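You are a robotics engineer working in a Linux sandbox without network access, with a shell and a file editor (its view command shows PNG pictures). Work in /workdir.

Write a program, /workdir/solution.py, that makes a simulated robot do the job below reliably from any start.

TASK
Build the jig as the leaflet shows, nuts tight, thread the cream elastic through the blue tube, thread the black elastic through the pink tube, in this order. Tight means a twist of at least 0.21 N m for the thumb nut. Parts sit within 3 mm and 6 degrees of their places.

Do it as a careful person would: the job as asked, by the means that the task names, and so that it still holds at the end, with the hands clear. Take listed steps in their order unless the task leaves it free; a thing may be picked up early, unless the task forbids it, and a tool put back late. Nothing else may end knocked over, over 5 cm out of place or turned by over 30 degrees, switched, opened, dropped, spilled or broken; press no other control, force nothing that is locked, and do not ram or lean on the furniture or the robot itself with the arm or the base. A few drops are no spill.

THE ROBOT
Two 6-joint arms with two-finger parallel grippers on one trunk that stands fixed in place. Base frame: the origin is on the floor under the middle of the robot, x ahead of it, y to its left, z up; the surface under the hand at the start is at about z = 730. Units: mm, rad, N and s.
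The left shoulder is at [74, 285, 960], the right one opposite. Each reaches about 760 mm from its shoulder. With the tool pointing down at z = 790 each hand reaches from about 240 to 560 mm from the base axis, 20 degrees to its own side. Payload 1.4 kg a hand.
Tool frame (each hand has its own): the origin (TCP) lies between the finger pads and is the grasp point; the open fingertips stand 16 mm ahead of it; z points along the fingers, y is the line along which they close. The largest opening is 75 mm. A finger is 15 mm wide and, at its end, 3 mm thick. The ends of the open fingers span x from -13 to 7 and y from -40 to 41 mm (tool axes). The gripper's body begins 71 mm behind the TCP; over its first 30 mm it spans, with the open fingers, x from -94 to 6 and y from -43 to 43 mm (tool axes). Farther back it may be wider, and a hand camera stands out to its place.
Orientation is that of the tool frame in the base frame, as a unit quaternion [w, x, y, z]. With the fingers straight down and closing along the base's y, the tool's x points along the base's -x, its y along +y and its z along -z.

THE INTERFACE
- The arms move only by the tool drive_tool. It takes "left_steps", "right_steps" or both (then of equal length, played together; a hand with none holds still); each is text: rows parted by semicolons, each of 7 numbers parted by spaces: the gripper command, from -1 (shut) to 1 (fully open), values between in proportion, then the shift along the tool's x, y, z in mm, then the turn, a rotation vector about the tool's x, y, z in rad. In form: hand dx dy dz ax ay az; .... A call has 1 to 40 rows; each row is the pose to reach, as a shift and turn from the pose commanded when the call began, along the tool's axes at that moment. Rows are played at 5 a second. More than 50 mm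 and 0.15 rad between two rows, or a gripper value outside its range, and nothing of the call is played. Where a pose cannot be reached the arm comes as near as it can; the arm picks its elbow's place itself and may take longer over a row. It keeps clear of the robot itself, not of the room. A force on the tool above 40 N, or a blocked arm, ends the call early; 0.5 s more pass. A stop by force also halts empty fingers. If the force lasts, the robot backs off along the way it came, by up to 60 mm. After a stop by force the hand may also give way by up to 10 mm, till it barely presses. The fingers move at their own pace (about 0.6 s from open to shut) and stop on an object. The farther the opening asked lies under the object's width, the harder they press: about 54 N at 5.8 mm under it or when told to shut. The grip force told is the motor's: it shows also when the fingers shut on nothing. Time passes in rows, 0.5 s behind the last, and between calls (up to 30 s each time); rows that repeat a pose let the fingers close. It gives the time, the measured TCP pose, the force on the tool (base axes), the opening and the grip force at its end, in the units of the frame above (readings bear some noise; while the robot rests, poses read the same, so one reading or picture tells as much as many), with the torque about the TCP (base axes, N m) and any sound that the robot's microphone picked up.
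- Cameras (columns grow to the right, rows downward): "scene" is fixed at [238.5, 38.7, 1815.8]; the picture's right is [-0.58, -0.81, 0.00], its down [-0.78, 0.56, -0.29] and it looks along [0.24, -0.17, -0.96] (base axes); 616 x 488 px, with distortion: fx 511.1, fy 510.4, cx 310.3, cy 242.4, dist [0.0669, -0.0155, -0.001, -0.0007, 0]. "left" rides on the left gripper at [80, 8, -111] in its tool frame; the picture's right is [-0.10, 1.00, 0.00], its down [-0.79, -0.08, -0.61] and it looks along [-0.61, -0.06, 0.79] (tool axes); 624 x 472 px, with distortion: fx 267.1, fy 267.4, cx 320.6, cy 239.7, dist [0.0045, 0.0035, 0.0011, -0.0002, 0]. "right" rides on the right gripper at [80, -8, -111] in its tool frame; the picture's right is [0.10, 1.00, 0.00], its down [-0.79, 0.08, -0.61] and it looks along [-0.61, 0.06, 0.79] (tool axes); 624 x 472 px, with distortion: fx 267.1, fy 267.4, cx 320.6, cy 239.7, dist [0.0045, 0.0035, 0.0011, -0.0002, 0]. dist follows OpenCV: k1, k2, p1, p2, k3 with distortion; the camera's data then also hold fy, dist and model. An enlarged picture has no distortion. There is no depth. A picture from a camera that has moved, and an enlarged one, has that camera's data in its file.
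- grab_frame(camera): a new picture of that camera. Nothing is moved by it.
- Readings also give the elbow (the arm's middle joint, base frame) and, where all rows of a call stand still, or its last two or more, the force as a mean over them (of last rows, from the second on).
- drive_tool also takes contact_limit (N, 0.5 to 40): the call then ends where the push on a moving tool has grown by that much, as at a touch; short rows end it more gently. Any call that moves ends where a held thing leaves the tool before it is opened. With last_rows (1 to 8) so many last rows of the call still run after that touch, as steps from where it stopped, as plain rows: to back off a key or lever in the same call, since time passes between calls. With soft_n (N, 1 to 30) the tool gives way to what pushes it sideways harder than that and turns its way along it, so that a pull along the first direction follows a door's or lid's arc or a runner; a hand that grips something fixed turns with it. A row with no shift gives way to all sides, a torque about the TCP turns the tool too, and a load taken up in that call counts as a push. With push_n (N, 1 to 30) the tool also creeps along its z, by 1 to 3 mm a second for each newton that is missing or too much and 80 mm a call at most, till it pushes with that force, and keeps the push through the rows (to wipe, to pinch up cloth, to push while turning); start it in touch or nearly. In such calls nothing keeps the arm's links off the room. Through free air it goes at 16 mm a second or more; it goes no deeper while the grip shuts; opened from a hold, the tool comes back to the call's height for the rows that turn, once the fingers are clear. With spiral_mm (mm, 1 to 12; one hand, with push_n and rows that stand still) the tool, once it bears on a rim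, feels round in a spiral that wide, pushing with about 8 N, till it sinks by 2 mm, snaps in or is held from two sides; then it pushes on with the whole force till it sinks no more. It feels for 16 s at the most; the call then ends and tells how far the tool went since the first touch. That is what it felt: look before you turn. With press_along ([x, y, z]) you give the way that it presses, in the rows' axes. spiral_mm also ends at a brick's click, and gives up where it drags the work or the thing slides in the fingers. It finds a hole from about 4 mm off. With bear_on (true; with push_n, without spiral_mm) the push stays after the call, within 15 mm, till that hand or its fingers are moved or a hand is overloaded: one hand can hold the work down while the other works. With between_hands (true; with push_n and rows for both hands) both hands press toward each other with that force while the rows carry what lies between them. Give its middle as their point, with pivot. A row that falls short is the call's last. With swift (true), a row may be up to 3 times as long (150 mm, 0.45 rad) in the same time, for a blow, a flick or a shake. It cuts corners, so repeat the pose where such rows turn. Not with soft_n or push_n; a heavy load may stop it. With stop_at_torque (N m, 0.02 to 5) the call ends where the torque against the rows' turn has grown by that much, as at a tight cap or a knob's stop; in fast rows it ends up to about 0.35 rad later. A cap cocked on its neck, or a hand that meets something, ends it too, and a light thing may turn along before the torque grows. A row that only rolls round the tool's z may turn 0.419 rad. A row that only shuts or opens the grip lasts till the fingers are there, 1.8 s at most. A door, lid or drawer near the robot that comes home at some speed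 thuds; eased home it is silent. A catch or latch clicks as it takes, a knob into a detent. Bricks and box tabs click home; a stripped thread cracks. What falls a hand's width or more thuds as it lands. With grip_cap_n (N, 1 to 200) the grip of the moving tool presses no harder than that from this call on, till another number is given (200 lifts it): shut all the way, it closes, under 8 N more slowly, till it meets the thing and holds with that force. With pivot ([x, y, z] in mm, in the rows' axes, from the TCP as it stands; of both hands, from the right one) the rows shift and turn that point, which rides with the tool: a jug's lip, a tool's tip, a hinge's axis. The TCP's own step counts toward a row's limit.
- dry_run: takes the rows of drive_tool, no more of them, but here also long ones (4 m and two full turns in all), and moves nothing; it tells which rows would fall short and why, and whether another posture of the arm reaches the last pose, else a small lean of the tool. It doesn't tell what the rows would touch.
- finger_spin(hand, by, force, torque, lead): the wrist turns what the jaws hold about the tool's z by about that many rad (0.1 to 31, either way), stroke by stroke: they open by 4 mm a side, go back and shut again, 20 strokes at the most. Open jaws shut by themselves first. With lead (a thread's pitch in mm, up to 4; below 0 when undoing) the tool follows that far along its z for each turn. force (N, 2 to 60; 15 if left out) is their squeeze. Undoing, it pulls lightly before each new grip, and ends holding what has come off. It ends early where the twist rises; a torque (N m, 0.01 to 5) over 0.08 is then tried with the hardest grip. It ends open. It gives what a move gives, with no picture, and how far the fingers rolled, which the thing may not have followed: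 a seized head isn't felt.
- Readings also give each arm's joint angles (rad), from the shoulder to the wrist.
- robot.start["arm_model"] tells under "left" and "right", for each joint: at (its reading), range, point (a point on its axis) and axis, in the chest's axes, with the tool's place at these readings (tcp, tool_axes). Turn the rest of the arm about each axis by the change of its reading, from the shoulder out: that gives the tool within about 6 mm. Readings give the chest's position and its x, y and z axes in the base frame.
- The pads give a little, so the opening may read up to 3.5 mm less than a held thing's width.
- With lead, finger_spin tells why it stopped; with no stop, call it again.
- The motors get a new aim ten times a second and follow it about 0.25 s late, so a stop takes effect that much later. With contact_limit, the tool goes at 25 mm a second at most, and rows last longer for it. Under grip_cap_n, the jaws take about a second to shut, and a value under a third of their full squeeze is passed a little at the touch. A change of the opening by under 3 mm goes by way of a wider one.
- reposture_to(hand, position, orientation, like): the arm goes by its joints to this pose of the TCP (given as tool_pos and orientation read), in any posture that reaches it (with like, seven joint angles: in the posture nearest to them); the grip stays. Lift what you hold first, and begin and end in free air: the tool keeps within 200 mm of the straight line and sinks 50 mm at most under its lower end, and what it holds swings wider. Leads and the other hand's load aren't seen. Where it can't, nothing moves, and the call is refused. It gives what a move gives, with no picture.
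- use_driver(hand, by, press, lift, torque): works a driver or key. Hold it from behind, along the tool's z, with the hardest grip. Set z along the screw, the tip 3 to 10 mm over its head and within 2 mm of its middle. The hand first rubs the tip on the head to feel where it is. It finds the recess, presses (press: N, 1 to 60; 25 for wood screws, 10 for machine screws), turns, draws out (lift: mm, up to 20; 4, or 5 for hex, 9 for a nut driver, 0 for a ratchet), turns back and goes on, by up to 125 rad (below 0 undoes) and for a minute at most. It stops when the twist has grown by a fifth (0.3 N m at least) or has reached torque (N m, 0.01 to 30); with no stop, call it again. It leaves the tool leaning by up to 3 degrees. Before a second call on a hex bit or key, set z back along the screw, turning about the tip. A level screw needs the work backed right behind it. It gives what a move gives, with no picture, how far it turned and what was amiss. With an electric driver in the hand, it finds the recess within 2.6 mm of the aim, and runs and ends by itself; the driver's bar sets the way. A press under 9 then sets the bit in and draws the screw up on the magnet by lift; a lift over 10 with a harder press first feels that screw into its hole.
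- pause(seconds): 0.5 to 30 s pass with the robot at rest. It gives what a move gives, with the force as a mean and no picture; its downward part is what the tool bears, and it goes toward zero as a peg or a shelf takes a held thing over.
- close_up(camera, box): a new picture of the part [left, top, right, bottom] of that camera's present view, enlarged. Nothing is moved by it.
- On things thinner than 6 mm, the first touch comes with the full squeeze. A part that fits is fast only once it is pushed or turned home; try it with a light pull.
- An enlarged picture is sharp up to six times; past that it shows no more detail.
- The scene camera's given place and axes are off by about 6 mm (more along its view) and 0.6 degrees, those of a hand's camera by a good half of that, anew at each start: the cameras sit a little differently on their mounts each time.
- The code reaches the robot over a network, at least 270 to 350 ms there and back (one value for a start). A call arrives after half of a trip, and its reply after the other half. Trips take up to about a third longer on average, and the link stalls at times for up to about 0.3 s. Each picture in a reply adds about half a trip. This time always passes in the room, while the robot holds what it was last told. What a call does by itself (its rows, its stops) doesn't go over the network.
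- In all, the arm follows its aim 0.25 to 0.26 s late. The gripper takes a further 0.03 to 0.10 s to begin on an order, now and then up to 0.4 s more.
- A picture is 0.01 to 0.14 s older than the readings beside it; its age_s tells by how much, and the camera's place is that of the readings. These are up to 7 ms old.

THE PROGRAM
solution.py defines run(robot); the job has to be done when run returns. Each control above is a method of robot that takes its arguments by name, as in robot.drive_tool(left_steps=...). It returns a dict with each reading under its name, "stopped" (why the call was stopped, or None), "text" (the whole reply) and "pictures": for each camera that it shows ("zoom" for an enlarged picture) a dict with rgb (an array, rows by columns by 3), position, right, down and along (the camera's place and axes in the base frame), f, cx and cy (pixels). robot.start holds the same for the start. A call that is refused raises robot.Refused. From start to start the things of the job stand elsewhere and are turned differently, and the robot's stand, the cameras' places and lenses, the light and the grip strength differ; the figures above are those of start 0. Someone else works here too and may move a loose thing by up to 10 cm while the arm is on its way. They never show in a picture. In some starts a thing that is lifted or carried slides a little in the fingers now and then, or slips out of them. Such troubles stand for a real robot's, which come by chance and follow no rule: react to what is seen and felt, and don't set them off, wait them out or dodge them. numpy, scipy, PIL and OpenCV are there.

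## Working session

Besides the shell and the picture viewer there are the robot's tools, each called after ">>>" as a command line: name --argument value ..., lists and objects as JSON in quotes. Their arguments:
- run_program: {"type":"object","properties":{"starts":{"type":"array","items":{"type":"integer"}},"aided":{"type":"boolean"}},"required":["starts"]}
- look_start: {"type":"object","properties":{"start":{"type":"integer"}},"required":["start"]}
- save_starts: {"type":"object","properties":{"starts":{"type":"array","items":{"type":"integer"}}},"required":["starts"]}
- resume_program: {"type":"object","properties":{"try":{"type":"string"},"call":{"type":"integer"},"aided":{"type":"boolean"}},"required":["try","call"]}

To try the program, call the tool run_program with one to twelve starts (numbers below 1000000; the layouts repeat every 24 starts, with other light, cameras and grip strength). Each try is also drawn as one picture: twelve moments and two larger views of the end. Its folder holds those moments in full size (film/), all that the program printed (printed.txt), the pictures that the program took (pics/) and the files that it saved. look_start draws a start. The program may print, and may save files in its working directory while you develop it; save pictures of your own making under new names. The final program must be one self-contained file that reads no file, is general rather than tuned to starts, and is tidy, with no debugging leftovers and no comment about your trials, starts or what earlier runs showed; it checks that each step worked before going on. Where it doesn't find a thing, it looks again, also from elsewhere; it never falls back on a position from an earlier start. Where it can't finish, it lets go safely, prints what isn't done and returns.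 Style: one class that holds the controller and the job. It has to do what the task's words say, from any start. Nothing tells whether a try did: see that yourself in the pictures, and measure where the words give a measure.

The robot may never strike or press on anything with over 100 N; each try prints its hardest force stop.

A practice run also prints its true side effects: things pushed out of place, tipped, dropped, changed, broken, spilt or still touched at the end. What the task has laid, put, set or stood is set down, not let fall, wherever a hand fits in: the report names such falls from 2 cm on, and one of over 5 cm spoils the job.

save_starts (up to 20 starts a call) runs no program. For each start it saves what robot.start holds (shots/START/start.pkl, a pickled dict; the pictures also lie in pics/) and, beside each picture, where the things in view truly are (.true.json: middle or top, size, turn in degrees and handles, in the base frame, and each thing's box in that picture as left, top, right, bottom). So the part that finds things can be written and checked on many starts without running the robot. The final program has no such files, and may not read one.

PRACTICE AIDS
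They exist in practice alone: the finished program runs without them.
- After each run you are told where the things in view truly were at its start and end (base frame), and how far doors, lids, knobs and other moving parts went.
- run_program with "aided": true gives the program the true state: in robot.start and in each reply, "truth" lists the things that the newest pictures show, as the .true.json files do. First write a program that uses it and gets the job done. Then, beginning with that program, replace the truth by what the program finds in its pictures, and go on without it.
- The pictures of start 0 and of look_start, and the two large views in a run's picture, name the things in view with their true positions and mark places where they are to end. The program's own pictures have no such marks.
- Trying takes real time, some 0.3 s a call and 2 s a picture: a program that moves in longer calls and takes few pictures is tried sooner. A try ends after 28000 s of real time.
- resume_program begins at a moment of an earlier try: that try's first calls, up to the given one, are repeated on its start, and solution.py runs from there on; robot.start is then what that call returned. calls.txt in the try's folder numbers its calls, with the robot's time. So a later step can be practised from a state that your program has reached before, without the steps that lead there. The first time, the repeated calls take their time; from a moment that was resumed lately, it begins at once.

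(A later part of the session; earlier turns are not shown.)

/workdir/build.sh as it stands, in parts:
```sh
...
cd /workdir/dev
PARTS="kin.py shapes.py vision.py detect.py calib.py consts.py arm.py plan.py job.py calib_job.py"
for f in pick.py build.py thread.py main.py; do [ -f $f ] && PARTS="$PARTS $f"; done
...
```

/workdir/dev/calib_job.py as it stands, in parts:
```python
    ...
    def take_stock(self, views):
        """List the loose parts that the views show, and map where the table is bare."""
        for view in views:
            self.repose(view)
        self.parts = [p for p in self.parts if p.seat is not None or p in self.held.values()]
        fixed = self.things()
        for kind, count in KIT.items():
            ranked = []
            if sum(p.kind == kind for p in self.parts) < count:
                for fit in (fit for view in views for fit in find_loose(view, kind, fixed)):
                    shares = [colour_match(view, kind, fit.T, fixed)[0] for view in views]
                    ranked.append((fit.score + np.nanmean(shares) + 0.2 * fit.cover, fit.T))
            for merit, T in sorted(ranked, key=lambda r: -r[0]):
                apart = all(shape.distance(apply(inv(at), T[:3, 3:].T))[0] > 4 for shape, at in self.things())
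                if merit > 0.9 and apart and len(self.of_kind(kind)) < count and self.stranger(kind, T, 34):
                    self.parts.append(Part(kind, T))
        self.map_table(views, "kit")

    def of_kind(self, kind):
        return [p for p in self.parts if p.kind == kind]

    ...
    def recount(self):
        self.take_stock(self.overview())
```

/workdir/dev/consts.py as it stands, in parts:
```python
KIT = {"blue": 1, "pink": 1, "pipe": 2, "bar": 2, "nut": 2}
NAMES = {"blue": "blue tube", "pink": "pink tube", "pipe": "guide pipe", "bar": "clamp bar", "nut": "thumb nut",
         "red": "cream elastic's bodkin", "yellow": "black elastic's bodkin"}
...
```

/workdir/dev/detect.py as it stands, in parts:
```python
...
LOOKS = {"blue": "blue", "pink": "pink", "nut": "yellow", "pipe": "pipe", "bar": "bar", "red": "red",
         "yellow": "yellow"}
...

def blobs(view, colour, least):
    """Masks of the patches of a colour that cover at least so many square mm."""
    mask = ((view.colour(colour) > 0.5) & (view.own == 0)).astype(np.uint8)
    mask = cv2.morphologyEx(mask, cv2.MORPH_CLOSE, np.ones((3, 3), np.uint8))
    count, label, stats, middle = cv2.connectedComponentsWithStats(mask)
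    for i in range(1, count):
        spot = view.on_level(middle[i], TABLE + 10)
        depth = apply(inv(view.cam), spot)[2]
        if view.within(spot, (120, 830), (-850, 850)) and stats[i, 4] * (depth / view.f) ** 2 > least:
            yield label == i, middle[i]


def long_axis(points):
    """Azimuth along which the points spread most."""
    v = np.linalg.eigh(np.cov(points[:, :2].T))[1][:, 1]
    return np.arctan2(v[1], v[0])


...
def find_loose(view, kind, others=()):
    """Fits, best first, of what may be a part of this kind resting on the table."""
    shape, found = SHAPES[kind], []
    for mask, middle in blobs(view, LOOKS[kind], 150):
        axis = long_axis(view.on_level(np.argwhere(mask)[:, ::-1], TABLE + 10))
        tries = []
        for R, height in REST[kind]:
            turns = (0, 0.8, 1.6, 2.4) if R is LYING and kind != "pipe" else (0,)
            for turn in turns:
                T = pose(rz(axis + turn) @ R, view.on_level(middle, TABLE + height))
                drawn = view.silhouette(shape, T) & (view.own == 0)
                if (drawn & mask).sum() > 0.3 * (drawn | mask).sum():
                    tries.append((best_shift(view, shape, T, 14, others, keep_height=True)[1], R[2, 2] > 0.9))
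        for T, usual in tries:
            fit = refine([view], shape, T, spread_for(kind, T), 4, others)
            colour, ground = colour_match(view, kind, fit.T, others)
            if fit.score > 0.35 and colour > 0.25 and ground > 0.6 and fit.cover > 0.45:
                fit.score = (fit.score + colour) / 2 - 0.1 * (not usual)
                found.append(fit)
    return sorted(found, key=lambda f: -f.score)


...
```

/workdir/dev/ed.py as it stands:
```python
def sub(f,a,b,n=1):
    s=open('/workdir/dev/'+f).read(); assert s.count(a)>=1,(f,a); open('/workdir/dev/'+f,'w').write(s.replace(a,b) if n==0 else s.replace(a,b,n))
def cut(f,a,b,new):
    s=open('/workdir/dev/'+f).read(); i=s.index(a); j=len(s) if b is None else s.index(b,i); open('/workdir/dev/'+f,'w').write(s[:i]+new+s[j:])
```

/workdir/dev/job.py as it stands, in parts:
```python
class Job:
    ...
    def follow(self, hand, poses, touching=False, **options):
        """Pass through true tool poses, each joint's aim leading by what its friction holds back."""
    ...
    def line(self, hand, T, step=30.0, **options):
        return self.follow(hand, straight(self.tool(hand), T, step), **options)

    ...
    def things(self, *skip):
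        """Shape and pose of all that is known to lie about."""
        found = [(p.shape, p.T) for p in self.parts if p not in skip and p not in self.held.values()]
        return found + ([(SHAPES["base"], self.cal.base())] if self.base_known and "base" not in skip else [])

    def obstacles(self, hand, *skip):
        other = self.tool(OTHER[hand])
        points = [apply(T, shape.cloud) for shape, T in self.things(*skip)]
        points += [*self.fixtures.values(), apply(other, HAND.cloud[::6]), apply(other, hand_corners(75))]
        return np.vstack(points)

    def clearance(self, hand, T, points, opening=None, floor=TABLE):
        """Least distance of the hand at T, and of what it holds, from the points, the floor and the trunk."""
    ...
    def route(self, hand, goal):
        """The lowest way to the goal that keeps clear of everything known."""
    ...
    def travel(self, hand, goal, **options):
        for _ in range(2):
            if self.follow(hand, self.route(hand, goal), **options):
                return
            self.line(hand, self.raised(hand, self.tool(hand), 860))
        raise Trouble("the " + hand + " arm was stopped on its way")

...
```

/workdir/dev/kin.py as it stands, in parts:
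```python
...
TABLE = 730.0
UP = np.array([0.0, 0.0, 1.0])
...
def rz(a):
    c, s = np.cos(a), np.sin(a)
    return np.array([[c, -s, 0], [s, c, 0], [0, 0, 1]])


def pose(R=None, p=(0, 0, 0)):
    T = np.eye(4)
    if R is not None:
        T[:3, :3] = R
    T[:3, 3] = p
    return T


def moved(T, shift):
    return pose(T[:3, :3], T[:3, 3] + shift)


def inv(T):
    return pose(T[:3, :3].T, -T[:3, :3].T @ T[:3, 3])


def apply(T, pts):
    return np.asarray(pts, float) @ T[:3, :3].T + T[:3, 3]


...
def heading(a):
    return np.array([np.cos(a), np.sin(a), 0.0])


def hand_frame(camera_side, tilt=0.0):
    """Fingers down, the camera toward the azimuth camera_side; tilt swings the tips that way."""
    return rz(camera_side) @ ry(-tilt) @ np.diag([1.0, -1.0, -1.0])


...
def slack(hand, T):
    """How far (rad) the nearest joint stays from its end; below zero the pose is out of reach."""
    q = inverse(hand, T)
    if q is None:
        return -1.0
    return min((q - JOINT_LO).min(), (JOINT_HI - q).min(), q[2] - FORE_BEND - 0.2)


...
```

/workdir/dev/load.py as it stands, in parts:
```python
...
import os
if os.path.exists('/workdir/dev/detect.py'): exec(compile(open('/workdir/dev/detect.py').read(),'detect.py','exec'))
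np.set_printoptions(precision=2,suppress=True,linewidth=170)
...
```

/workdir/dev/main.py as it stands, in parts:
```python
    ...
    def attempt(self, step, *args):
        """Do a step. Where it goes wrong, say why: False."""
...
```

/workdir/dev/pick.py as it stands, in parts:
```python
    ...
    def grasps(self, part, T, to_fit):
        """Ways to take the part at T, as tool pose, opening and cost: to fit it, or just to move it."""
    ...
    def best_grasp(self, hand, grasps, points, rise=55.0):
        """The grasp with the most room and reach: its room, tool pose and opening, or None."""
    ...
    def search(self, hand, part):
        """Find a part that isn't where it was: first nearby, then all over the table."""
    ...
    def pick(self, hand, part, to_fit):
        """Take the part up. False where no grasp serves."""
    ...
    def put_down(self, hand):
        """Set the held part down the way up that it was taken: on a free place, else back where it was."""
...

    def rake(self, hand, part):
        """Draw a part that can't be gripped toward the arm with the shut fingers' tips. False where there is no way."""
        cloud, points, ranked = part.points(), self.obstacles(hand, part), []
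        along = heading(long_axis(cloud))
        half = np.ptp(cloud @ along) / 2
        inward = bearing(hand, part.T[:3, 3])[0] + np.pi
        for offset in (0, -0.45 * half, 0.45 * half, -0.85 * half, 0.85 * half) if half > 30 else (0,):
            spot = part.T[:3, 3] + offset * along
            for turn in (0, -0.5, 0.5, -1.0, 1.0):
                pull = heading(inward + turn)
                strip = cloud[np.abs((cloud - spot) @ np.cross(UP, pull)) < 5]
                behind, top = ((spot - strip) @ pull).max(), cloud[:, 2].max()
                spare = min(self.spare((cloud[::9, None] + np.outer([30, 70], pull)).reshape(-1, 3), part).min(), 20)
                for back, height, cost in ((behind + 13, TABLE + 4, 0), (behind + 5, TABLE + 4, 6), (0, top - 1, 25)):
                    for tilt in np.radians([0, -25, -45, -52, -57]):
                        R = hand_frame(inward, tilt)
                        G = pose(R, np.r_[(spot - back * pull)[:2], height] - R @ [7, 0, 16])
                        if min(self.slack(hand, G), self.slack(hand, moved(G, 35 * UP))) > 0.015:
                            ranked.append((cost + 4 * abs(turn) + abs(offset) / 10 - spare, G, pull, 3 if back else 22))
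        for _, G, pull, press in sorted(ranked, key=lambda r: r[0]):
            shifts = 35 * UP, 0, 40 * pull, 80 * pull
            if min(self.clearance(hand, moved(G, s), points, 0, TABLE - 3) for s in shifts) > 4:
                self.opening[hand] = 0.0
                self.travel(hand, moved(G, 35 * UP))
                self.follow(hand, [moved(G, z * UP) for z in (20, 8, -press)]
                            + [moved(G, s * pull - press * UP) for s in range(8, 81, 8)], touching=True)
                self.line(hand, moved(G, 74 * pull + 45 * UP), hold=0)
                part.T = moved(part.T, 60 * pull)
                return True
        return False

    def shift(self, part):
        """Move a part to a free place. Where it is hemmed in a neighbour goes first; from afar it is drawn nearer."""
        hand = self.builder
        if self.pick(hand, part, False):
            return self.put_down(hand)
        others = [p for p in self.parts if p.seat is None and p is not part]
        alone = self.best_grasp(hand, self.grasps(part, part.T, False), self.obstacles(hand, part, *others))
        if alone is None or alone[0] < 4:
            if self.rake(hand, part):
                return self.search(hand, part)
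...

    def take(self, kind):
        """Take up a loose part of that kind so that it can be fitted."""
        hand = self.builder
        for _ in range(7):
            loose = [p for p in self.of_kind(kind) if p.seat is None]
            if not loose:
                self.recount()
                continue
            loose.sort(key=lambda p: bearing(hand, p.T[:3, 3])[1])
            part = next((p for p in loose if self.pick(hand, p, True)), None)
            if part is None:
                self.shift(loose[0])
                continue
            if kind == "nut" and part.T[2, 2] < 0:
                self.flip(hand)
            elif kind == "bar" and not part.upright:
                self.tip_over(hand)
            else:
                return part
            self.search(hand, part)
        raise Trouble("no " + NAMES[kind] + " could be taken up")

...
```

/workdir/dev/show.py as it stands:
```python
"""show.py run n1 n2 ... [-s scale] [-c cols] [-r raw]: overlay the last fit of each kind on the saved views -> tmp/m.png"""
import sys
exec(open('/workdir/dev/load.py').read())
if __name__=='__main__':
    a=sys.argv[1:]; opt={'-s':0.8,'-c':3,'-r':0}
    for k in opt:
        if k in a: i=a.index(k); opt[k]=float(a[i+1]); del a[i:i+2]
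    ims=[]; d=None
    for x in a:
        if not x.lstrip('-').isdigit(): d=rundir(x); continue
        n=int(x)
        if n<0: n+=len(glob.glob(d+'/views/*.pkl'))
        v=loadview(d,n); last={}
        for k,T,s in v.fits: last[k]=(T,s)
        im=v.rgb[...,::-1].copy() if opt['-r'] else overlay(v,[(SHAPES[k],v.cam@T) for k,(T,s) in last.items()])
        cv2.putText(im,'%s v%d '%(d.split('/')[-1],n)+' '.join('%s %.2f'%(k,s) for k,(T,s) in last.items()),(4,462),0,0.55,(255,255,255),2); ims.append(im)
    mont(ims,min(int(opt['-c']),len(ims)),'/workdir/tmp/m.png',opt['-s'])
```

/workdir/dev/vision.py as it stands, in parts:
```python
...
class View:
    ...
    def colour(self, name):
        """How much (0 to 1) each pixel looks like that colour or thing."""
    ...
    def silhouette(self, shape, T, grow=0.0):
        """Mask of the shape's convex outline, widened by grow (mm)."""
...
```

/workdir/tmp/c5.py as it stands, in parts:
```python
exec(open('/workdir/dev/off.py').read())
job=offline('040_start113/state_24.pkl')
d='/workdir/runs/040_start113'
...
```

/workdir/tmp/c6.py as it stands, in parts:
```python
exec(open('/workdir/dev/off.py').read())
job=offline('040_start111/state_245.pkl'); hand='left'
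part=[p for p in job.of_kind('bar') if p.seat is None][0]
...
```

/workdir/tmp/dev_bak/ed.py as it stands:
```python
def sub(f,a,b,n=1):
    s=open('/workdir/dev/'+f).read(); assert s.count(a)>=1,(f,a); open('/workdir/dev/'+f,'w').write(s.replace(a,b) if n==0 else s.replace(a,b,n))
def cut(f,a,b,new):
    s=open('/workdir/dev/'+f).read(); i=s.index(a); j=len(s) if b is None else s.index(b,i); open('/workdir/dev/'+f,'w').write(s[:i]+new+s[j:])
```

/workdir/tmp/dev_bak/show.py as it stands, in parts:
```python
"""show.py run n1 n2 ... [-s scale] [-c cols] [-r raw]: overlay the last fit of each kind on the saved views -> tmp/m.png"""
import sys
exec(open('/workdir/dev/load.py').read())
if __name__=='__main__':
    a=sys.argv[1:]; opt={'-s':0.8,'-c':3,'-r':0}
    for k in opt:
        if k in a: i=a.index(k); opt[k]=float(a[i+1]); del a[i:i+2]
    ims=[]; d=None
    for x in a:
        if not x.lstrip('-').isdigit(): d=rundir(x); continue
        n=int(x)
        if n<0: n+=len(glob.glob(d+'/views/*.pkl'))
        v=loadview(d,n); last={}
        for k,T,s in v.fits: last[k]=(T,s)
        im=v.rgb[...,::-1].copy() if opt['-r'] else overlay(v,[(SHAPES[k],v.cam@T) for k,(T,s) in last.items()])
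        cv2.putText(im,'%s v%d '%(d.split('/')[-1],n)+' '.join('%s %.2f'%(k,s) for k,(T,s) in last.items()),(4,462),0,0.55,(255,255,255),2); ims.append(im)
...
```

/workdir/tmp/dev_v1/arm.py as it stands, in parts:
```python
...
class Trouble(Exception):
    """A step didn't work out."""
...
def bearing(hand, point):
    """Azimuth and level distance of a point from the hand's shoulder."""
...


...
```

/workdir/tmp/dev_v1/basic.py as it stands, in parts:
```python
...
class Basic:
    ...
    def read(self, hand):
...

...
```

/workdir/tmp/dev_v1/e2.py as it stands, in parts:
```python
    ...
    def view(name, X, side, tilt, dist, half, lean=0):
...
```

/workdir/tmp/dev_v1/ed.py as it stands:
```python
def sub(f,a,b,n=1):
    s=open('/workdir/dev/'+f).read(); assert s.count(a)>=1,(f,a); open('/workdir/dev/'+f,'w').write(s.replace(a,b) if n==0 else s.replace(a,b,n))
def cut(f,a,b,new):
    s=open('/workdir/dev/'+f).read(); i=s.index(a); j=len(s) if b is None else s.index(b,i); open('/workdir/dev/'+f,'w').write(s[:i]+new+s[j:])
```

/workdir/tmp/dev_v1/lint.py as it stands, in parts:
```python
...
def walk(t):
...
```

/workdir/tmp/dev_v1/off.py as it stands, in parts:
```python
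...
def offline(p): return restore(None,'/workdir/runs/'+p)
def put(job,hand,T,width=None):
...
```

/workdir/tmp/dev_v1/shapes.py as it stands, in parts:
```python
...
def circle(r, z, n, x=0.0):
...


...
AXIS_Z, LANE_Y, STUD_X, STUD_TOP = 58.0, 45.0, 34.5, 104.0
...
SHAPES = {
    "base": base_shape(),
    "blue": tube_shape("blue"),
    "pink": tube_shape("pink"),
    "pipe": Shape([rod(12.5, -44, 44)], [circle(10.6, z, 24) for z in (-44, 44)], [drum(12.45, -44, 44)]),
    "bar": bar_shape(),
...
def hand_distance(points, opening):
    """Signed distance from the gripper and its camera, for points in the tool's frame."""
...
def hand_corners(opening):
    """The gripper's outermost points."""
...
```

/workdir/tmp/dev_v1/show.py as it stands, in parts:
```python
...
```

```bash
cd /workdir/dev; python3 - <<'E'
from ed import *
cut('pick.py','    def rake(self, hand, part):','    def take(self, kind):','''    def rake(self, hand, part):
        """Hook the shut fingers behind a part that can't be gripped, and draw it nearer. False where there is no way.
        They reach farthest with the hand on its side, but then their flank makes the hook shallower."""
        cloud, points, ranked = part.points(), self.obstacles(hand, part), []
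        along, top = heading(long_axis(cloud)), cloud[:, 2].max()
        half = np.ptp(cloud @ along) / 2
        inward = bearing(hand, part.T[:3, 3])[0] + np.pi
        hooks = [(hand_frame(inward, -tilt) @ rz(roll), np.tan(1.57 - tilt - 0.18 * abs(roll)), 2 * abs(roll))
                 for tilt in np.radians([0, 25, 45, 52, 55, 58]) for roll in (0, -1.57, 1.57)]
        for offset in (0, -0.45 * half, 0.45 * half, -0.8 * half, 0.8 * half) if half > 30 else (0,):
            spot = part.T[:3, 3] + offset * along
            for turn in (0, -0.5, 0.5, -1.0, 1.0):
                pull = heading(inward + turn)
                behind = ((spot - cloud[np.abs((cloud - spot) @ np.cross(UP, pull)) < 5]) @ pull).max()
                spare = min(self.spare((cloud[::9, None] + np.outer([30, 70], pull)).reshape(-1, 3), part).min(), 20)
                for beyond, beyond_cost in ((14, 0), (20, 1), (6, 6)):
                    for R, slope, cost in hooks:
                        depth = min(beyond * slope, top - TABLE - 4)
                        tip = np.r_[(spot - (behind + beyond) * pull)[:2], top - depth]
                        G = pose(R, tip - R @ [7 * -R[2, 0], 3 * -R[2, 1], 16])
                        if min(self.slack(hand, G), self.slack(hand, moved(G, 30 * UP))) > 0.015:
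                            cost += beyond_cost + 4 * abs(turn) + abs(offset) / 10 + 2 * max(8 - depth, 0)
                            ranked.append((cost - spare + (top - depth - TABLE) / 10, G, pull))
        for _, G, pull in sorted(ranked, key=lambda r: r[0]):
            shifts = 30 * UP, 0, 40 * pull, 80 * pull
            if min(self.clearance(hand, moved(G, s), points, 0, TABLE - 3) for s in shifts) > 4:
                self.opening[hand] = 0.0
                self.travel(hand, moved(G, 30 * UP))
                self.follow(hand, [moved(G, z * UP) for z in (18, 6, -7, -7)]
                            + [moved(G, s * pull - 7 * UP) for s in range(8, 81, 8)], touching=True)
                self.line(hand, moved(G, 74 * pull + 45 * UP), hold=0)
                part.T = moved(part.T, 60 * pull)
                return True
        return False

    def shift(self, part):
        """Move a part to a free place. Where it is hemmed in a neighbour goes first; from afar it is drawn nearer."""
        hand = self.builder
        if self.pick(hand, part, False):
            return self.put_down(hand)
        others = [p for p in self.parts if p.seat is None and p is not part]
        alone = self.best_grasp(hand, self.grasps(part, part.T, False), self.obstacles(hand, part, *others))
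        if alone is None or alone[0] < 4:
            if self.rake(hand, part):
                return self.search(hand, part)
            alone = 0, pose(hand_frame(bearing(hand, part.T[:3, 3])[0] + np.pi, -0.9), part.T[:3, 3]), 40
        room = {p: hand_distance(apply(inv(alone[1]), p.points()), alone[2]).min() for p in others}
        for other in sorted(others, key=room.get)[:2]:
            if room[other] < 50 and self.pick(hand, other, False):
                return self.put_down(hand)
        self.recount()
        raise Trouble("the " + NAMES[part.kind] + " can't be reached")

''')
sub('detect.py','''def blobs(view, colour, least):
    """Masks of the patches of a colour that cover at least so many square mm."""
    mask = ((view.colour(colour) > 0.5) & (view.own == 0)).astype(np.uint8)
    mask = cv2.morphologyEx(mask, cv2.MORPH_CLOSE, np.ones((3, 3), np.uint8))
''','''def blobs(view, colour, least, known=()):
    """Masks of the patches of a colour that cover at least so many square mm, beside the known things."""
    mask = ((view.colour(colour) > 0.5) & (view.own == 0)).astype(np.uint8)
    mask = cv2.morphologyEx(mask, cv2.MORPH_CLOSE, np.ones((3, 3), np.uint8))
    for shape, T in known:
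        mask &= ~view.silhouette(shape, T, 3)
''')
sub('detect.py','''    shape, found = SHAPES[kind], []
    for mask, middle in blobs(view, LOOKS[kind], 150):''','''    shape, found = SHAPES[kind], []
    alike = [thing for thing in others if kind == "bar" and thing[0] is SHAPES["pipe"]]
    for mask, middle in blobs(view, LOOKS[kind], 150, alike):''')
sub('calib_job.py','''        fixed = self.things()
        for kind, count in KIT.items():
            ranked = []
''','''        for kind, count in KIT.items():
            ranked, fixed = [], self.things()
''')
E
cat > /workdir/tmp/c7.py <<'E'
exec(open('/workdir/dev/off.py').read())
def dry(job):
    def trav(h,T,**k):
        r=job.route(h,T); print('  travel',T[:3,3].round(),'x',T[:3,0].round(2),'z',T[:3,2].round(2),len(r),'slack',round(job.slack(h,T),3)); put(job,h,T,0)
    job.travel=trav; job.follow=lambda h,P,**k: print('  tip',[apply(T,[0,0,16]).round() for T in (P[2],P[-1])],[round(job.slack(h,T),2) for T in P[:5]]); job.line=lambda *a,**k:None
job=offline('040_start111/state_245.pkl'); hand='left'; dry(job)
part=[p for p in job.of_kind('bar') if p.seat is None][0]; T0=part.T.copy()
for dx in (0,8,16,24):
    part.T=moved(T0,[dx,0,0]); t=time.time(); print(part.T[:3,3].round(),job.rake(hand,part),round(time.time()-t,1))
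job=offline('040_start113/state_24.pkl'); hand='right'; dry(job)
for kind in KIT:
    part=job.of_kind(kind)[0]; T0=part.T.copy()
    for x,y in ((700,-450),(745,-450),(760,-450)):
        part.T=pose(T0[:3,:3],[x,y,T0[2,3]]); print(kind,x,y,round(bearing(hand,part.T[:3,3])[1]),'grasp',job.best_grasp(hand,job.grasps(part,part.T,False),job.obstacles(hand,part)) is not None); print('  ',job.rake(hand,part))
    part.T=T0
E
cd /workdir; python3 tmp/c7.py
```

```text
  travel [752. 392. 781.] x [-0.06  1.   -0.  ] z [ 0.85  0.05 -0.53] 21 slack 0.456
  tip [array([765., 392., 736.]), array([698., 350., 736.])] [np.float64(0.46), np.float64(0.46), np.float64(0.46), np.float64(0.46), np.float64(0.46)]
[777. 341. 736.] True 1.0
[785. 341. 736.] False 0.6
[793. 341. 736.] False 0.3
[801. 341. 736.] False 0.2
blue 700 -450 657 grasp True
  travel [ 726. -456.  811.] x [-0.6   0.14 -0.79] z [ 0.77 -0.18 -0.62] 18 slack 0.248
  tip [array([ 738., -459.,  764.]), array([ 660., -441.,  764.])] [np.float64(0.26), np.float64(0.27), np.float64(0.27), np.float64(0.27), np.float64(0.39)]
   True
blue 745 -450 701 grasp True
  travel [ 747. -481.  813.] x [-0.52  0.11 -0.85] z [ 0.83 -0.18 -0.53] 1 slack 0.084
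  tip [array([ 761., -484.,  767.]), array([ 733., -409.,  767.])] [np.float64(0.09), np.float64(0.09), np.float64(0.08), np.float64(0.08), np.float64(0.19)]
   True
blue 760 -450 716 grasp True
  travel [ 763. -487.  812.] x [-0.21 -0.98 -0.  ] z [ 0.8  -0.17 -0.57] 14 slack 0.101
  tip [array([ 776., -490.,  766.]), array([ 748., -415.,  766.])] [np.float64(0.09), np.float64(0.07), np.float64(0.04), np.float64(0.04), np.float64(0.15)]
   True
pink 700 -450 657 grasp True
  travel [ 726. -456.  811.] x [-0.6   0.14 -0.79] z [ 0.77 -0.18 -0.62] 14 slack 0.248
  tip [array([ 738., -459.,  764.]), array([ 660., -441.,  764.])] [np.float64(0.26), np.float64(0.27), np.float64(0.27), np.float64(0.27), np.float64(0.39)]
   True
pink 745 -450 701 grasp True
  travel [ 747. -482.  813.] x [-0.52  0.11 -0.85] z [ 0.83 -0.18 -0.53] 1 slack 0.083
  tip [array([ 761., -484.,  767.]), array([ 733., -409.,  767.])] [np.float64(0.09), np.float64(0.09), np.float64(0.08), np.float64(0.08), np.float64(0.19)]
   True
pink 760 -450 716 grasp True
  travel [ 763. -487.  812.] x [-0.21 -0.98 -0.  ] z [ 0.8  -0.17 -0.57] 14 slack 0.1
  tip [array([ 776., -490.,  766.]), array([ 748., -415.,  766.])] [np.float64(0.09), np.float64(0.07), np.float64(0.04), np.float64(0.04), np.float64(0.15)]
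   True
pipe 700 -450 657 grasp True
  travel [ 717. -454.  851.] x [-0.6   0.14 -0.79] z [ 0.77 -0.18 -0.62] 14 slack 0.33
  tip [array([ 729., -457.,  804.]), array([ 651., -439.,  804.])] [np.float64(0.35), np.float64(0.37), np.float64(0.39), np.float64(0.39), np.float64(0.49)]
   True
pipe 745 -450 701 grasp True
  travel [ 744. -473.  853.] x [-0.52  0.11 -0.85] z [ 0.83 -0.18 -0.53] 1 slack 0.142
  tip [array([ 757., -476.,  807.]), array([ 730., -401.,  807.])] [np.float64(0.17), np.float64(0.19), np.float64(0.2), np.float64(0.2), np.float64(0.28)]
   True
pipe 760 -450 716 grasp True
  travel [ 760. -478.  852.] x [-0.21 -0.98 -0.  ] z [ 0.8  -0.17 -0.57] 14 slack 0.19
  tip [array([ 773., -481.,  806.]), array([ 745., -406.,  806.])] [np.float64(0.2), np.float64(0.21), np.float64(0.21), np.float64(0.21), np.float64(0.28)]
   True
bar 700 -450 657 grasp True
  travel [ 720. -474.  778.] x [-0.6   0.14 -0.79] z [ 0.77 -0.18 -0.62] 14 slack 0.3
  tip [array([ 732., -476.,  731.]), array([ 672., -423.,  731.])] [np.float64(0.3), np.float64(0.29), np.float64(0.28), np.float64(0.28), np.float64(0.38)]
   True
bar 745 -450 701 grasp True
  travel [ 738. -467.  778.] x [-0.56  0.12 -0.82] z [ 0.8  -0.18 -0.57] 1 slack 0.186
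  tip [array([ 750., -470.,  732.]), array([ 690., -418.,  732.])] [np.float64(0.18), np.float64(0.17), np.float64(0.14), np.float64(0.14), np.float64(0.28)]
   True
bar 760 -450 716 grasp True
  travel [ 733. -466.  778.] x [-0.6   0.13 -0.79] z [ 0.77 -0.17 -0.62] 1 slack 0.095
  tip [array([ 745., -468.,  731.]), array([ 717., -393.,  731.])] [np.float64(0.09), np.float64(0.08), np.float64(0.06), np.float64(0.06), np.float64(0.17)]
   True
nut 700 -450 657 grasp True
  travel [ 702. -476.  779.] x [-0.69  0.16 -0.71] z [ 0.69 -0.16 -0.71] 2 slack 0.167
  tip [array([ 713., -478.,  730.]), array([ 686., -403.,  730.])] [np.float64(0.17), np.float64(0.17), np.float64(0.17), np.float64(0.17), np.float64(0.25)]
   True
nut 745 -450 701 grasp True
  travel [ 746. -480.  780.] x [-0.21 -0.98 -0.  ] z [ 0.77 -0.17 -0.62] 14 slack 0.284
  tip [array([ 759., -483.,  733.]), array([ 731., -408.,  733.])] [np.float64(0.27), np.float64(0.25), np.float64(0.22), np.float64(0.22), np.float64(0.29)]
   True
nut 760 -450 716 grasp False
  travel [ 761. -480.  780.] x [-0.21 -0.98 -0.  ] z [ 0.8  -0.17 -0.57] 1 slack 0.148
  tip [array([ 774., -483.,  734.]), array([ 746., -408.,  734.])] [np.float64(0.12), np.float64(0.09), np.float64(0.03), np.float64(0.03), np.float64(0.14)]
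   True
```

```bash
cd /workdir; cat > tmp/c8.py <<'E'
exec(open('/workdir/dev/off.py').read())
job=offline('040_start111/state_245.pkl'); hand='left'
part=[p for p in job.of_kind('bar') if p.seat is None][0]
im=np.full((900,900,3),255,np.uint8)
def dot(p,c,r=1): cv2.circle(im,(int(2*(650-p[1])),int(2*(950-p[0]))),r,c,-1)
for p in job.fixtures['kit']: dot(p,(0,0,int(p[2]-730)))
for p in part.points(): dot(p,(200,0,0))
def trav(h,T,**k):
    for p in apply(moved(T,-30*UP),hand_corners(0)): dot(p,(0,160,0),2)
job.travel=trav; job.follow=job.line=lambda *a,**k:None
T0=part.T.copy(); job.rake(hand,part); part.T=T0
old=job.clearance; log=[]
def cl(h,T,pts,o,f):
    r=old(h,T,pts,o,f); log.append((round(r,1),round(old(h,T,pts[:1]*0,o,f),1),T[:3,3].round(),T[:3,0].round(1),T[2,2].round(2))); return r
job.clearance=cl; part.T=moved(T0,[8,0,0]); job.rake(hand,part)
for l in log[1::4][:40]: print(l)
cv2.imwrite('/workdir/tmp/m.png',im)
E
python3 tmp/c8.py | sed 's/np.float64//g; s/array//g'; python3 dev/show.py r040_start111 62 -r 1 -s 1.4 >/dev/null; cp tmp/m.png tmp/m2.png; python3 tmp/c8.py >/dev/null; python3 -c "
import cv2,numpy as np
a=cv2.imread('/workdir/tmp/m.png');b=cv2.imread('/workdir/tmp/m2.png');a=cv2.resize(a,(b.shape[0],b.shape[0]));cv2.imwrite('/workdir/tmp/m.png',np.hstack([a,b]))"
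```

```text
((-5.9), (7.8), ([779., 386., 746.]), ([-0.1,  1. , -0. ]), (-0.57))
((-12.8), (6.6), ([764., 411., 746.]), ([-0.1,  1. , -0. ]), (-0.62))
((-5.1), (9.0), ([773., 386., 748.]), ([-0.1,  1. , -0. ]), (-0.62))
((-4.5), (7.8), ([774., 392., 746.]), ([-0.1,  1. , -0. ]), (-0.57))
((-5.0), (7.8), ([772., 399., 746.]), ([-0.1,  1. , -0. ]), (-0.57))
((-6.1), (9.1), ([782., 380., 747.]), ([-0.1,  1. , -0. ]), (-0.53))
((-18.9), (9.1), ([778., 386., 747.]), ([ 0.1, -1. , -0. ]), (-0.53))
((-5.2), (9.1), ([778., 386., 747.]), ([-0.1,  1. , -0. ]), (-0.53))
((-12.0), (10.7), ([783., 366., 749.]), ([-0.1,  1. , -0. ]), (-0.53))
((-9.0), (9.9), ([778., 377., 749.]), ([-0.1,  1. , -0. ]), (-0.57))
((-16.4), (9.9), ([773., 386., 749.]), ([ 0.1, -1. , -0. ]), (-0.57))
((-5.6), (9.9), ([773., 386., 749.]), ([-0.1,  1. , -0. ]), (-0.57))
((-4.6), (9.0), ([772., 386., 748.]), ([-0.1,  1. , -0. ]), (-0.62))
((-4.4), (9.0), ([768., 396., 748.]), ([-0.1,  1. , -0. ]), (-0.62))
((-11.7), (10.7), ([785., 362., 749.]), ([-0.1,  1. , -0. ]), (-0.53))
((-25.0), (7.8), ([764., 411., 746.]), ([ 0.1, -1. , -0. ]), (-0.57))
((-12.5), (7.8), ([764., 411., 746.]), ([-0.1,  1. , -0. ]), (-0.57))
((-18.9), (9.1), ([774., 392., 747.]), ([ 0.1, -1. , -0. ]), (-0.53))
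((-4.3), (9.1), ([774., 392., 747.]), ([-0.1,  1. , -0. ]), (-0.53))
((-11.5), (9.1), ([784., 367., 747.]), ([-0.1,  1. , -0. ]), (-0.53))
((-20.5), (9.1), ([772., 399., 747.]), ([ 0.1, -1. , -0. ]), (-0.53))
((-5.5), (9.1), ([772., 399., 747.]), ([-0.1,  1. , -0. ]), (-0.53))
((-15.9), (10.7), ([777., 377., 749.]), ([ 0.1, -1. , -0. ]), (-0.53))
((-9.0), (10.7), ([777., 377., 749.]), ([-0.1,  1. , -0. ]), (-0.53))
((-15.5), (10.7), ([772., 385., 749.]), ([ 0.1, -1. , -0. ]), (-0.53))
((-5.2), (10.7), ([772., 385., 749.]), ([-0.1,  1. , -0. ]), (-0.53))
((-16.9), (9.9), ([771., 386., 749.]), ([ 0.1, -1. , -0. ]), (-0.57))
((-4.5), (9.9), ([771., 386., 749.]), ([-0.1,  1. , -0. ]), (-0.57))
((-12.4), (9.9), ([779., 370., 749.]), ([-0.1,  1. , -0. ]), (-0.57))
((-19.6), (9.9), ([767., 396., 749.]), ([ 0.1, -1. , -0. ]), (-0.57))
((-5.3), (9.9), ([767., 396., 749.]), ([-0.1,  1. , -0. ]), (-0.57))
((-21.8), (9.0), ([761., 406., 748.]), ([ 0.1, -1. , -0. ]), (-0.62))
((-9.1), (9.0), ([761., 406., 748.]), ([-0.1,  1. , -0. ]), (-0.62))
((-24.7), (9.1), ([763., 411., 747.]), ([ 0.1, -1. , -0. ]), (-0.53))
((-11.6), (9.1), ([763., 411., 747.]), ([-0.1,  1. , -0. ]), (-0.53))
((-15.3), (10.7), ([771., 386., 749.]), ([ 0.1, -1. , -0. ]), (-0.53))
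((-4.0), (10.7), ([771., 386., 749.]), ([-0.1,  1. , -0. ]), (-0.53))
((-15.3), (10.7), ([778., 370., 749.]), ([ 0.1, -1. , -0. ]), (-0.53))
((-12.1), (10.7), ([778., 370., 749.]), ([-0.1,  1. , -0. ]), (-0.53))
((-17.9), (10.7), ([767., 396., 749.]), ([ 0.1, -1. , -0. ]), (-0.53))
```

View /workdir/tmp/m.png

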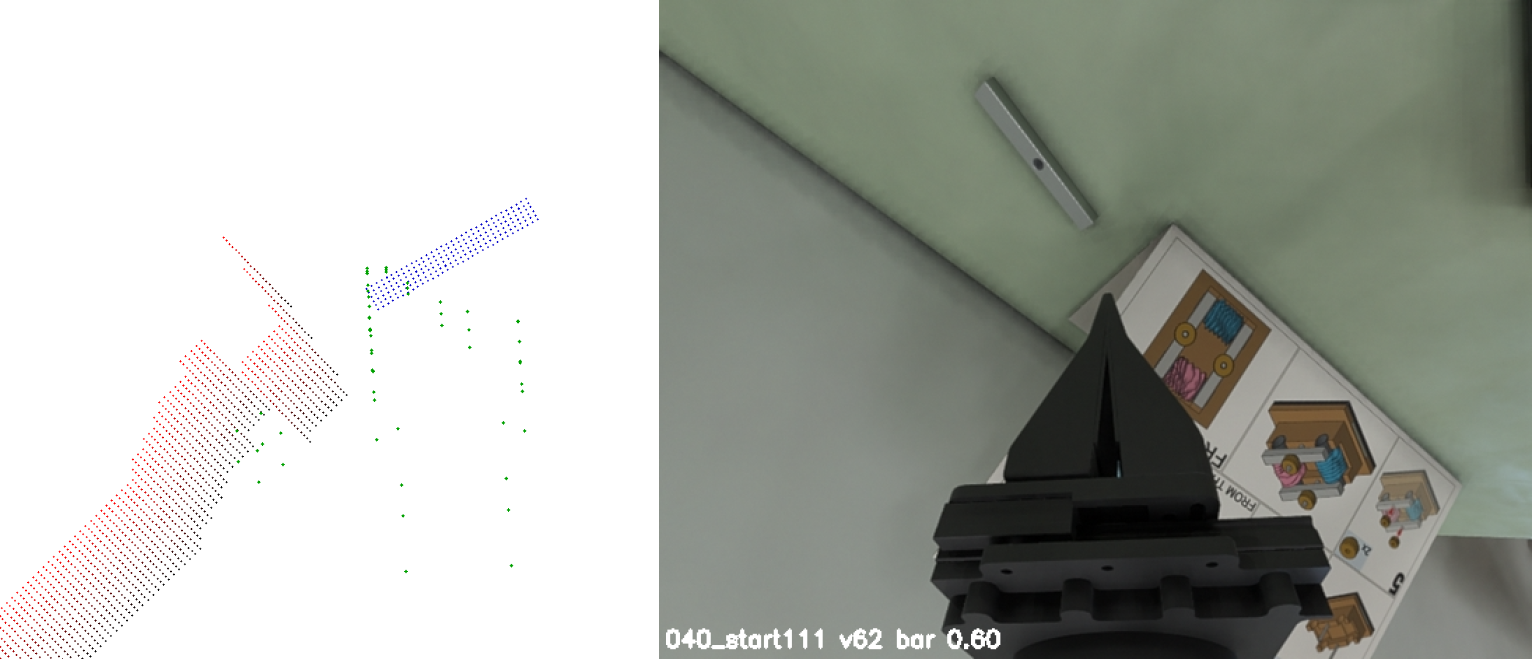

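```bash
cd /workdir/dev; python3 - <<'E'
from ed import *
sub('pick.py','''        hooks = [(hand_frame(inward, -tilt) @ rz(roll), np.tan(1.57 - tilt - 0.18 * abs(roll)), 2 * abs(roll))
                 for tilt in np.radians([0, 25, 45, 52, 55, 58]) for roll in (0, -1.57, 1.57)]
''','''        hooks = [(hand_frame(inward + swing, -tilt) @ rz(roll), np.tan(1.57 - tilt - 0.28 * abs(np.sin(roll))),
                  2 * abs(roll) + 8 * abs(swing)) for tilt in np.radians([0, 25, 45, 52, 55, 58])
                 for roll in (0, -1.1, 1.1, -1.57, 1.57) for swing in (0, -0.2, 0.2, -0.4, 0.4)]
''')
sub('pick.py','''                        tip = np.r_[(spot - (behind + beyond) * pull)[:2], top - depth]
                        G = pose(R, tip - R @ [7 * -R[2, 0], 3 * -R[2, 1], 16])
                        if min(self.slack(hand, G), self.slack(hand, moved(G, 30 * UP))) > 0.015:
                            cost += beyond_cost + 4 * abs(turn) + abs(offset) / 10 + 2 * max(8 - depth, 0)
                            ranked.append((cost - spare + (top - depth - TABLE) / 10, G, pull))
        for _, G, pull in sorted(ranked, key=lambda r: r[0]):
            shifts = 30 * UP, 0, 40 * pull, 80 * pull
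            if min(self.clearance(hand, moved(G, s), points, 0, TABLE - 3) for s in shifts) > 4:
''','''                        tip = spot - (behind + beyond) * pull + (top - depth - spot[2]) * UP
                        cost += beyond_cost + 4 * abs(turn) + (abs(offset) - depth) / 10 + 2 * max(8 - depth, 0)
                        ranked.append((cost - spare, pose(R, tip - R @ [7, -3 * np.sign(R[2, 1]), 16]), pull))
        for _, G, pull in sorted(ranked, key=lambda r: r[0]):
            way = [moved(G, s) for s in (0, 30 * UP, 40 * pull, 80 * pull)]
            if (slack(hand, G) > 0 and all(self.slack(hand, T) > 0.03 for T in way)
                    and all(self.clearance(hand, T, points, 0, TABLE - 3) > 4 for T in way)):
''')
E
cd /workdir; python3 tmp/c7.py | sed 's/np.float64//g; s/array//g' | head -34
```

```text
  travel [762. 391. 780.] x [-0.33  0.87 -0.36] z [ 0.79  0.05 -0.62] 17 slack 0.093
  tip [([775., 392., 734.]), ([707., 350., 734.])] [(0.08), (0.06), (0.02), (0.02), (0.19)]
[777. 341. 736.] True 0.6
  travel [789. 354. 779.] x [ 0.44 -0.9  -0.  ] z [ 0.76  0.37 -0.53] 31 slack 0.178
  tip [([802., 360., 734.]), ([734., 318., 734.])] [(0.15), (0.11), (0.06), (0.06), (0.21)]
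[785. 341. 736.] True 1.2
  travel [791. 350. 781.] x [ 0.44 -0.9  -0.  ] z [ 0.76  0.37 -0.53] 1 slack 0.162
  tip [([803., 356., 736.]), ([735., 313., 736.])] [(0.13), (0.1), (0.04), (0.04), (0.2)]
[793. 341. 736.] True 0.7
[801. 341. 736.] False 0.7
blue 700 -450 657 grasp True
  travel [ 727. -456.  812.] x [-0.6   0.14 -0.79] z [ 0.77 -0.18 -0.62] 18 slack 0.231
  tip [([ 739., -459.,  766.]), ([ 661., -441.,  766.])] [(0.24), (0.25), (0.25), (0.25), (0.37)]
   True
blue 745 -450 701 grasp True
  travel [ 748. -482.  814.] x [-0.52  0.11 -0.85] z [ 0.83 -0.18 -0.53] 1 slack 0.067
  tip [([ 761., -485.,  768.]), ([ 733., -409.,  768.])] [(0.08), (0.08), (0.07), (0.07), (0.18)]
   True
blue 760 -450 716 grasp True
  travel [ 765. -480.  813.] x [-0.21 -0.98 -0.  ] z [ 0.8  -0.17 -0.57] 14 slack 0.089
  tip [([ 778., -483.,  767.]), ([ 750., -408.,  767.])] [(0.08), (0.06), (0.03), (0.03), (0.14)]
   True
pink 700 -450 657 grasp True
  travel [ 727. -456.  812.] x [-0.6   0.14 -0.79] z [ 0.77 -0.18 -0.62] 14 slack 0.231
  tip [([ 739., -459.,  766.]), ([ 661., -441.,  766.])] [(0.24), (0.25), (0.25), (0.25), (0.37)]
   True
pink 745 -450 701 grasp True
  travel [ 748. -482.  814.] x [-0.52  0.11 -0.85] z [ 0.83 -0.18 -0.53] 1 slack 0.066
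  tip [([ 761., -485.,  768.]), ([ 733., -410.,  768.])] [(0.07), (0.07), (0.07), (0.07), (0.18)]
   True
pink 760 -450 716 grasp True
  travel [ 765. -480.  813.] x [-0.21 -0.98 -0.  ] z [ 0.8  -0.17 -0.57] 14 slack 0.088
  tip [([ 778., -483.,  767.]), ([ 750., -408.,  767.])] [(0.08), (0.06), (0.03), (0.03), (0.14)]
   True
```

```bash
cd /workdir/dev; python3 - <<'E'
from ed import *
sub('pick.py','''all(self.slack(hand, T) > 0.03 for T in way)''','''all(self.slack(hand, moved(T, -7 * UP)) > 0.06 for T in way)''')
E
cat script_full.py > script.py; cat >> script.py <<'E'


RESUME = "040_start111/state_245.pkl"


def script(job, resumed):
    job.attempt(job.fit_bar, -STUD_X)
E
cd /workdir; python3 tmp/c7.py | sed 's/np.float64//g; s/array//g' | head -9; ./build.sh; python3 dev/lint.py; sed -n 1,200p dev/trace.py | grep -n "RESUME" 
```

```text
  travel [787. 357. 777.] x [ 0.44 -0.9  -0.  ] z [ 0.76  0.37 -0.53] 16 slack 0.227
  tip [([799., 363., 732.]), ([731., 321., 732.])] [(0.2), (0.17), (0.12), (0.12), (0.26)]
[777. 341. 736.] True 0.6
  travel [764. 399. 781.] x [-0.46  0.8  -0.38] z [ 0.82  0.22 -0.53] 32 slack 0.156
  tip [([777., 403., 736.]), ([737., 333., 736.])] [(0.14), (0.11), (0.06), (0.06), (0.16)]
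[785. 341. 736.] True 1.2
  travel [787. 357. 781.] x [ 0.44 -0.9  -0.  ] z [ 0.76  0.37 -0.53] 32 slack 0.227
  tip [([799., 363., 736.]), ([760., 293., 736.])] [(0.2), (0.17), (0.13), (0.13), (0.21)]
[793. 341. 736.] True 1.4
attrs set()
imports ok
152:        job = restore(spy, "/workdir/runs/" + RESUME) if resumed else Job(spy)
```

>>> resume_program --try "040_start111" --call 245 --aided true

```text
start 111: the program ran to its end; ended at 625 s after 48 calls; force stops 0; side effects: none; picture: runs/041_start111/film.png
truly, at the start (base frame, mm): jig base middle [493.0, 392.0, 782.0], turned -24.0 degrees; bunched blue tube middle [521.0, 223.0, 754.0], turned -97.0 degrees; guide pipe middle [679.0, 132.0, 774.0], turned -159.0 degrees; clamp bar middle [771.0, 339.0, 736.0], turned -151.0 degrees; bunched pink tube middle [435.0, 153.0, 754.0], turned -162.0 degrees; guide pipe middle [513.0, -20.0, 774.0], turned 16.0 degrees; clamp bar middle [590.0, 137.0, 736.0], turned -52.0 degrees; thumb nut middle [352.0, 325.0, 738.0], turned -25.0 degrees; thumb nut middle [658.0, -15.0, 738.0], turned -92.0 degrees; blue tube top [521.0, 223.0, 754.0], turned -97.0 degrees; black elastic middle [176.0, 556.0, 732.0]; pink tube top [435.0, 153.0, 754.0], turned -162.0 degrees; kettle switch middle [308.0, -503.0, 898.0], turned to 0.0 degrees (shut 0.0, open 14.0); kettle middle [394.0, -554.0, 974.0], turned -135.0 degrees; kettle base middle [416.0, -532.0, 871.0], turned -135.0 degrees; bodkin middle [186.0, 428.0, 743.0], turned -42.0 degrees
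truly, at the end (base frame, mm): jig base middle [420.0, 281.0, 782.0], turned -64.0 degrees; bunched blue tube middle [380.0, 259.0, 788.0], turned 26.0 degrees; guide pipe middle [461.0, 300.0, 788.0], turned -154.0 degrees; clamp bar middle [404.0, 312.0, 806.0], turned -64.0 degrees; bunched pink tube middle [461.0, 298.0, 788.0], turned 26.0 degrees; guide pipe middle [380.0, 260.0, 788.0], turned -154.0 degrees; clamp bar middle [434.0, 248.0, 806.0], turned -64.0 degrees; thumb nut middle [443.0, 123.0, 738.0], turned -57.0 degrees; thumb nut middle [658.0, -15.0, 738.0], turned -92.0 degrees; blue tube top [380.0, 259.0, 788.0], turned 26.0 degrees; black elastic middle [176.0, 556.0, 732.0]; pink tube top [461.0, 298.0, 788.0], turned 26.0 degrees; bodkin middle [186.0, 428.0, 743.0], turned -42.0 degrees; bodkin middle [255.0, 510.0, 732.0], turned -13.0 degrees; kettle middle [394.0, -554.0, 974.0], turned -135.0 degrees; kettle base middle [416.0, -532.0, 871.0], turned -135.0 degrees
truly, parts that move: kettle switch turns from 0 (shut) to 14 (open) degrees: 0 at the start, 0 to 0 on the way, 0 at the end
```

```bash
cd /workdir; grep -v "viewpoint\|grasps\|  look" runs/041_start111/log.txt | cut -c1-170 | head -64
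```

```text
   0.0 #0  fit_bar -34.50
   0.0 #0   take bar
   0.0 #0    pick left bar@777,341 True
   0.0 #0    pick -> False
   0.0 #0    shift bar@777,341
   0.0 #0     pick left bar@777,341 False
   0.0 #0     pick -> False
   0.0 #0     rake left bar@777,341
 538.3 #1      travel left [786.6 357.1 777.4|z 0.76 0.37 -0.53] off [-2.5  6.4  1.7] 0.6deg F [-5.1 -1.1  2.1] w 0.00 -> None cpu 0.1
 543.6 #3      line left [723.8 318.0 792.4|z 0.76 0.37 -0.53] off [0.4 1.8 0.9] 1.2deg F [ 1.3  0.3 -0.2] w 0.00 -> True
 543.6 #3     rake -> True
 543.6 #3     search left bar@726,309
 546.3 #4       travel left [640.5 366.6 892.5|z 0.45 -0.21 -0.87] off [-1.5  2.3 -4.9] 0.7deg F [-0.1 -0.2 -0.8] w 0.00 -> None cpu 0.1
 546.3 #5    pick left bar@713,305 True
 546.3 #5    pick -> False
 546.3 #5    shift bar@713,305
 546.3 #5     pick left bar@713,305 False
 553.8 #6       travel left [674.5 292.3 829.5|z 0.51 -0.22 -0.83] off [ 0.2 -4.2  3.7] 0.3deg F [-5.7  0.2  0.7] w 58.80 -> None cpu 0.2
 553.8 #6      sight left bar@713,305
 553.8 #7      sight -> True
 557.5 #8      travel left [706.2 310.3 787.8|z 0.65 -0.50 -0.57] off [2.3 2.7 1.5] 0.3deg F [1.1 0.7 1. ] w 58.80 -> None cpu 0.1
 557.5 #8      sight left bar@713,305 True
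 557.5 #9      sight -> True
 557.5 #9      close_on left bar@711,308 [704.4 313.3 747.9|z 0.66 -0.49 -0.57]
 563.4 #12       settle left [704.4 313.3 747.9|z 0.66 -0.49 -0.57] off [2.5 0.9 2.7] 0.7deg F [-1.5 -0.3  0.2] w 58.80 -> 3.70
 565.1 #13       fingers left 0 -> 15.00
 566.7 #14       line left [704.4 313.3 777.9|z 0.66 -0.49 -0.57] off [ -2.9  -4.2 -11.7] 1.1deg F [ 4.1  0.9 -2.2] w 15.00 -> True
 566.7 #14      close_on -> True
 566.7 #14     pick -> True
 566.7 #14     put_down left
 566.7 #14      free_spot left bar@711,308 [710.9 308.4 737.4|z 0.00 -0.00 -1.00]
 566.7 #14      free_spot -> [464.7 447.3 737.4|z 0.00 0.00 -1.00]
 566.7 #14      touch_down left [464.7 447.3 737.4|z 0.00 0.00 -1.00]
 570.5 #15       travel left [457.5 444.7 780.5|z 0.77 0.28 -0.57] off [-2.2 -1.7 -2.3] 0.7deg F [ 0.3 -0.5  0.9] w 15.00 -> None cpu 0.2
 572.8 #16      let_go left 39.00 [ 0.  0. 60.]
 574.9 #17          TEXT drive_tool left hand out of reach, approached as far as the arm can: row 1 (row 1: the arm can't take that pose from this posture; short by 0.0 m
 574.9 #17       fingers left 39.00 -> 38.80
 576.1 #18       line left [457.1 443.6 811.5|z 0.76 0.28 -0.59] off [20.5 10.7 18.3] 4.1deg F [ 0.2 -0.8  0.1] w 38.80 -> True
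 576.1 #18    pick left bar@464,446 True
 579.5 #19     travel left [464.1 446.1 803.5|z 0.00 0.00 -1.00] off [ 5.4  1.7 -0.1] 0.7deg F [-3.  -1.5  1. ] w 41.40 -> None cpu 0.1
 579.5 #19     sight left bar@464,446 False
 579.5 #20     sight -> True
 579.5 #20     close_on left bar@469,447 [468.9 446.6 747.6|z 0.00 0.00 -1.00]
 583.9 #22      settle left [468.9 446.6 747.6|z 0.00 0.00 -1.00] off [ 1.1  0.5 -1.4] 1.1deg F [2.1 0.8 1.7] w 41.40 -> 1.80
 585.4 #23      fingers left 0 -> 15.30
 587.0 #24      line left [468.9 446.6 777.6|z 0.00 0.00 -1.00] off [-2.3 -0.5 -6.8] 1.5deg F [-0.8 -0.1 -1.1] w 15.30 -> True
 587.0 #24     close_on -> True
 587.0 #24    pick -> True
 587.0 #24   take -> bar@469,447
 587.0 #24   set_on_stud left [-34.5 0.0 76.5|z 0.00 0.00 -1.00] 6
 587.0 #24    hover left [-34.5 0.0 124.0|z 0.00 0.00 -1.00] 0
 590.4 #25     travel left [412.5 310.8 869.6|z -0.02 -0.01 -1.00] off [ 6.  -0.7 -1.8] 0.7deg F [ 2.4  1.6 -0.9] w 15.30 -> None cpu 0.3
 590.4 #25     gauge left [-34.5 0.0 124.0|z 0.00 0.00 -1.00]
 590.4 #26      see_held v4
 590.4 #26      base_in v4 0.05 -> [ 0.4 -0.  -0.5 -0.1 -0.2  0.2] fit(0.76 n147 c0.37 [426.4 278.7 729.5|z -0.00 0.00 1.00]) cpu 0.1
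 590.4 #26     gauge -> [426.4 278.7 729.5|z -0.00 0.00 1.00]
 592.6 #27     line left [412.4 310.5 863.0|z -0.02 -0.01 -1.00] off [3.9 1.6 0.2] 0.6deg F [ 2.5  0.1 -0.9] w 15.30 -> True
 592.6 #27     settle left [412.4 310.5 863.0|z -0.02 -0.01 -1.00] off [3.9 1.6 0.2] 0.6deg F [ 2.5  0.1 -0.9] w 15.30 -> 4.28
 592.6 #27    hover -> [426.4 278.7 729.5|z -0.00 0.00 1.00]
 592.6 #27    aim_at_stud left [426.4 278.7 729.5|z -0.00 0.00 1.00] [-34.5 0.0 110.0|z 0.00 0.00 -1.00] 0.00
 594.5 #28     gauge left [-34.5 0.0 110.0|z 0.00 0.00 -1.00]
 594.5 #29      see_held v5
 594.5 #29      base_in v5 0.05 -> [-0.3 -0.4 -0.1 -0.2  0.1  0.1] fit(0.77 n148 c0.34 [425.7 279.2 729.9|z 0.00 0.00 1.00]) cpu 0.1
 594.5 #29     gauge -> [425.8 279.2 729.9|z 0.00 0.00 1.00]
```

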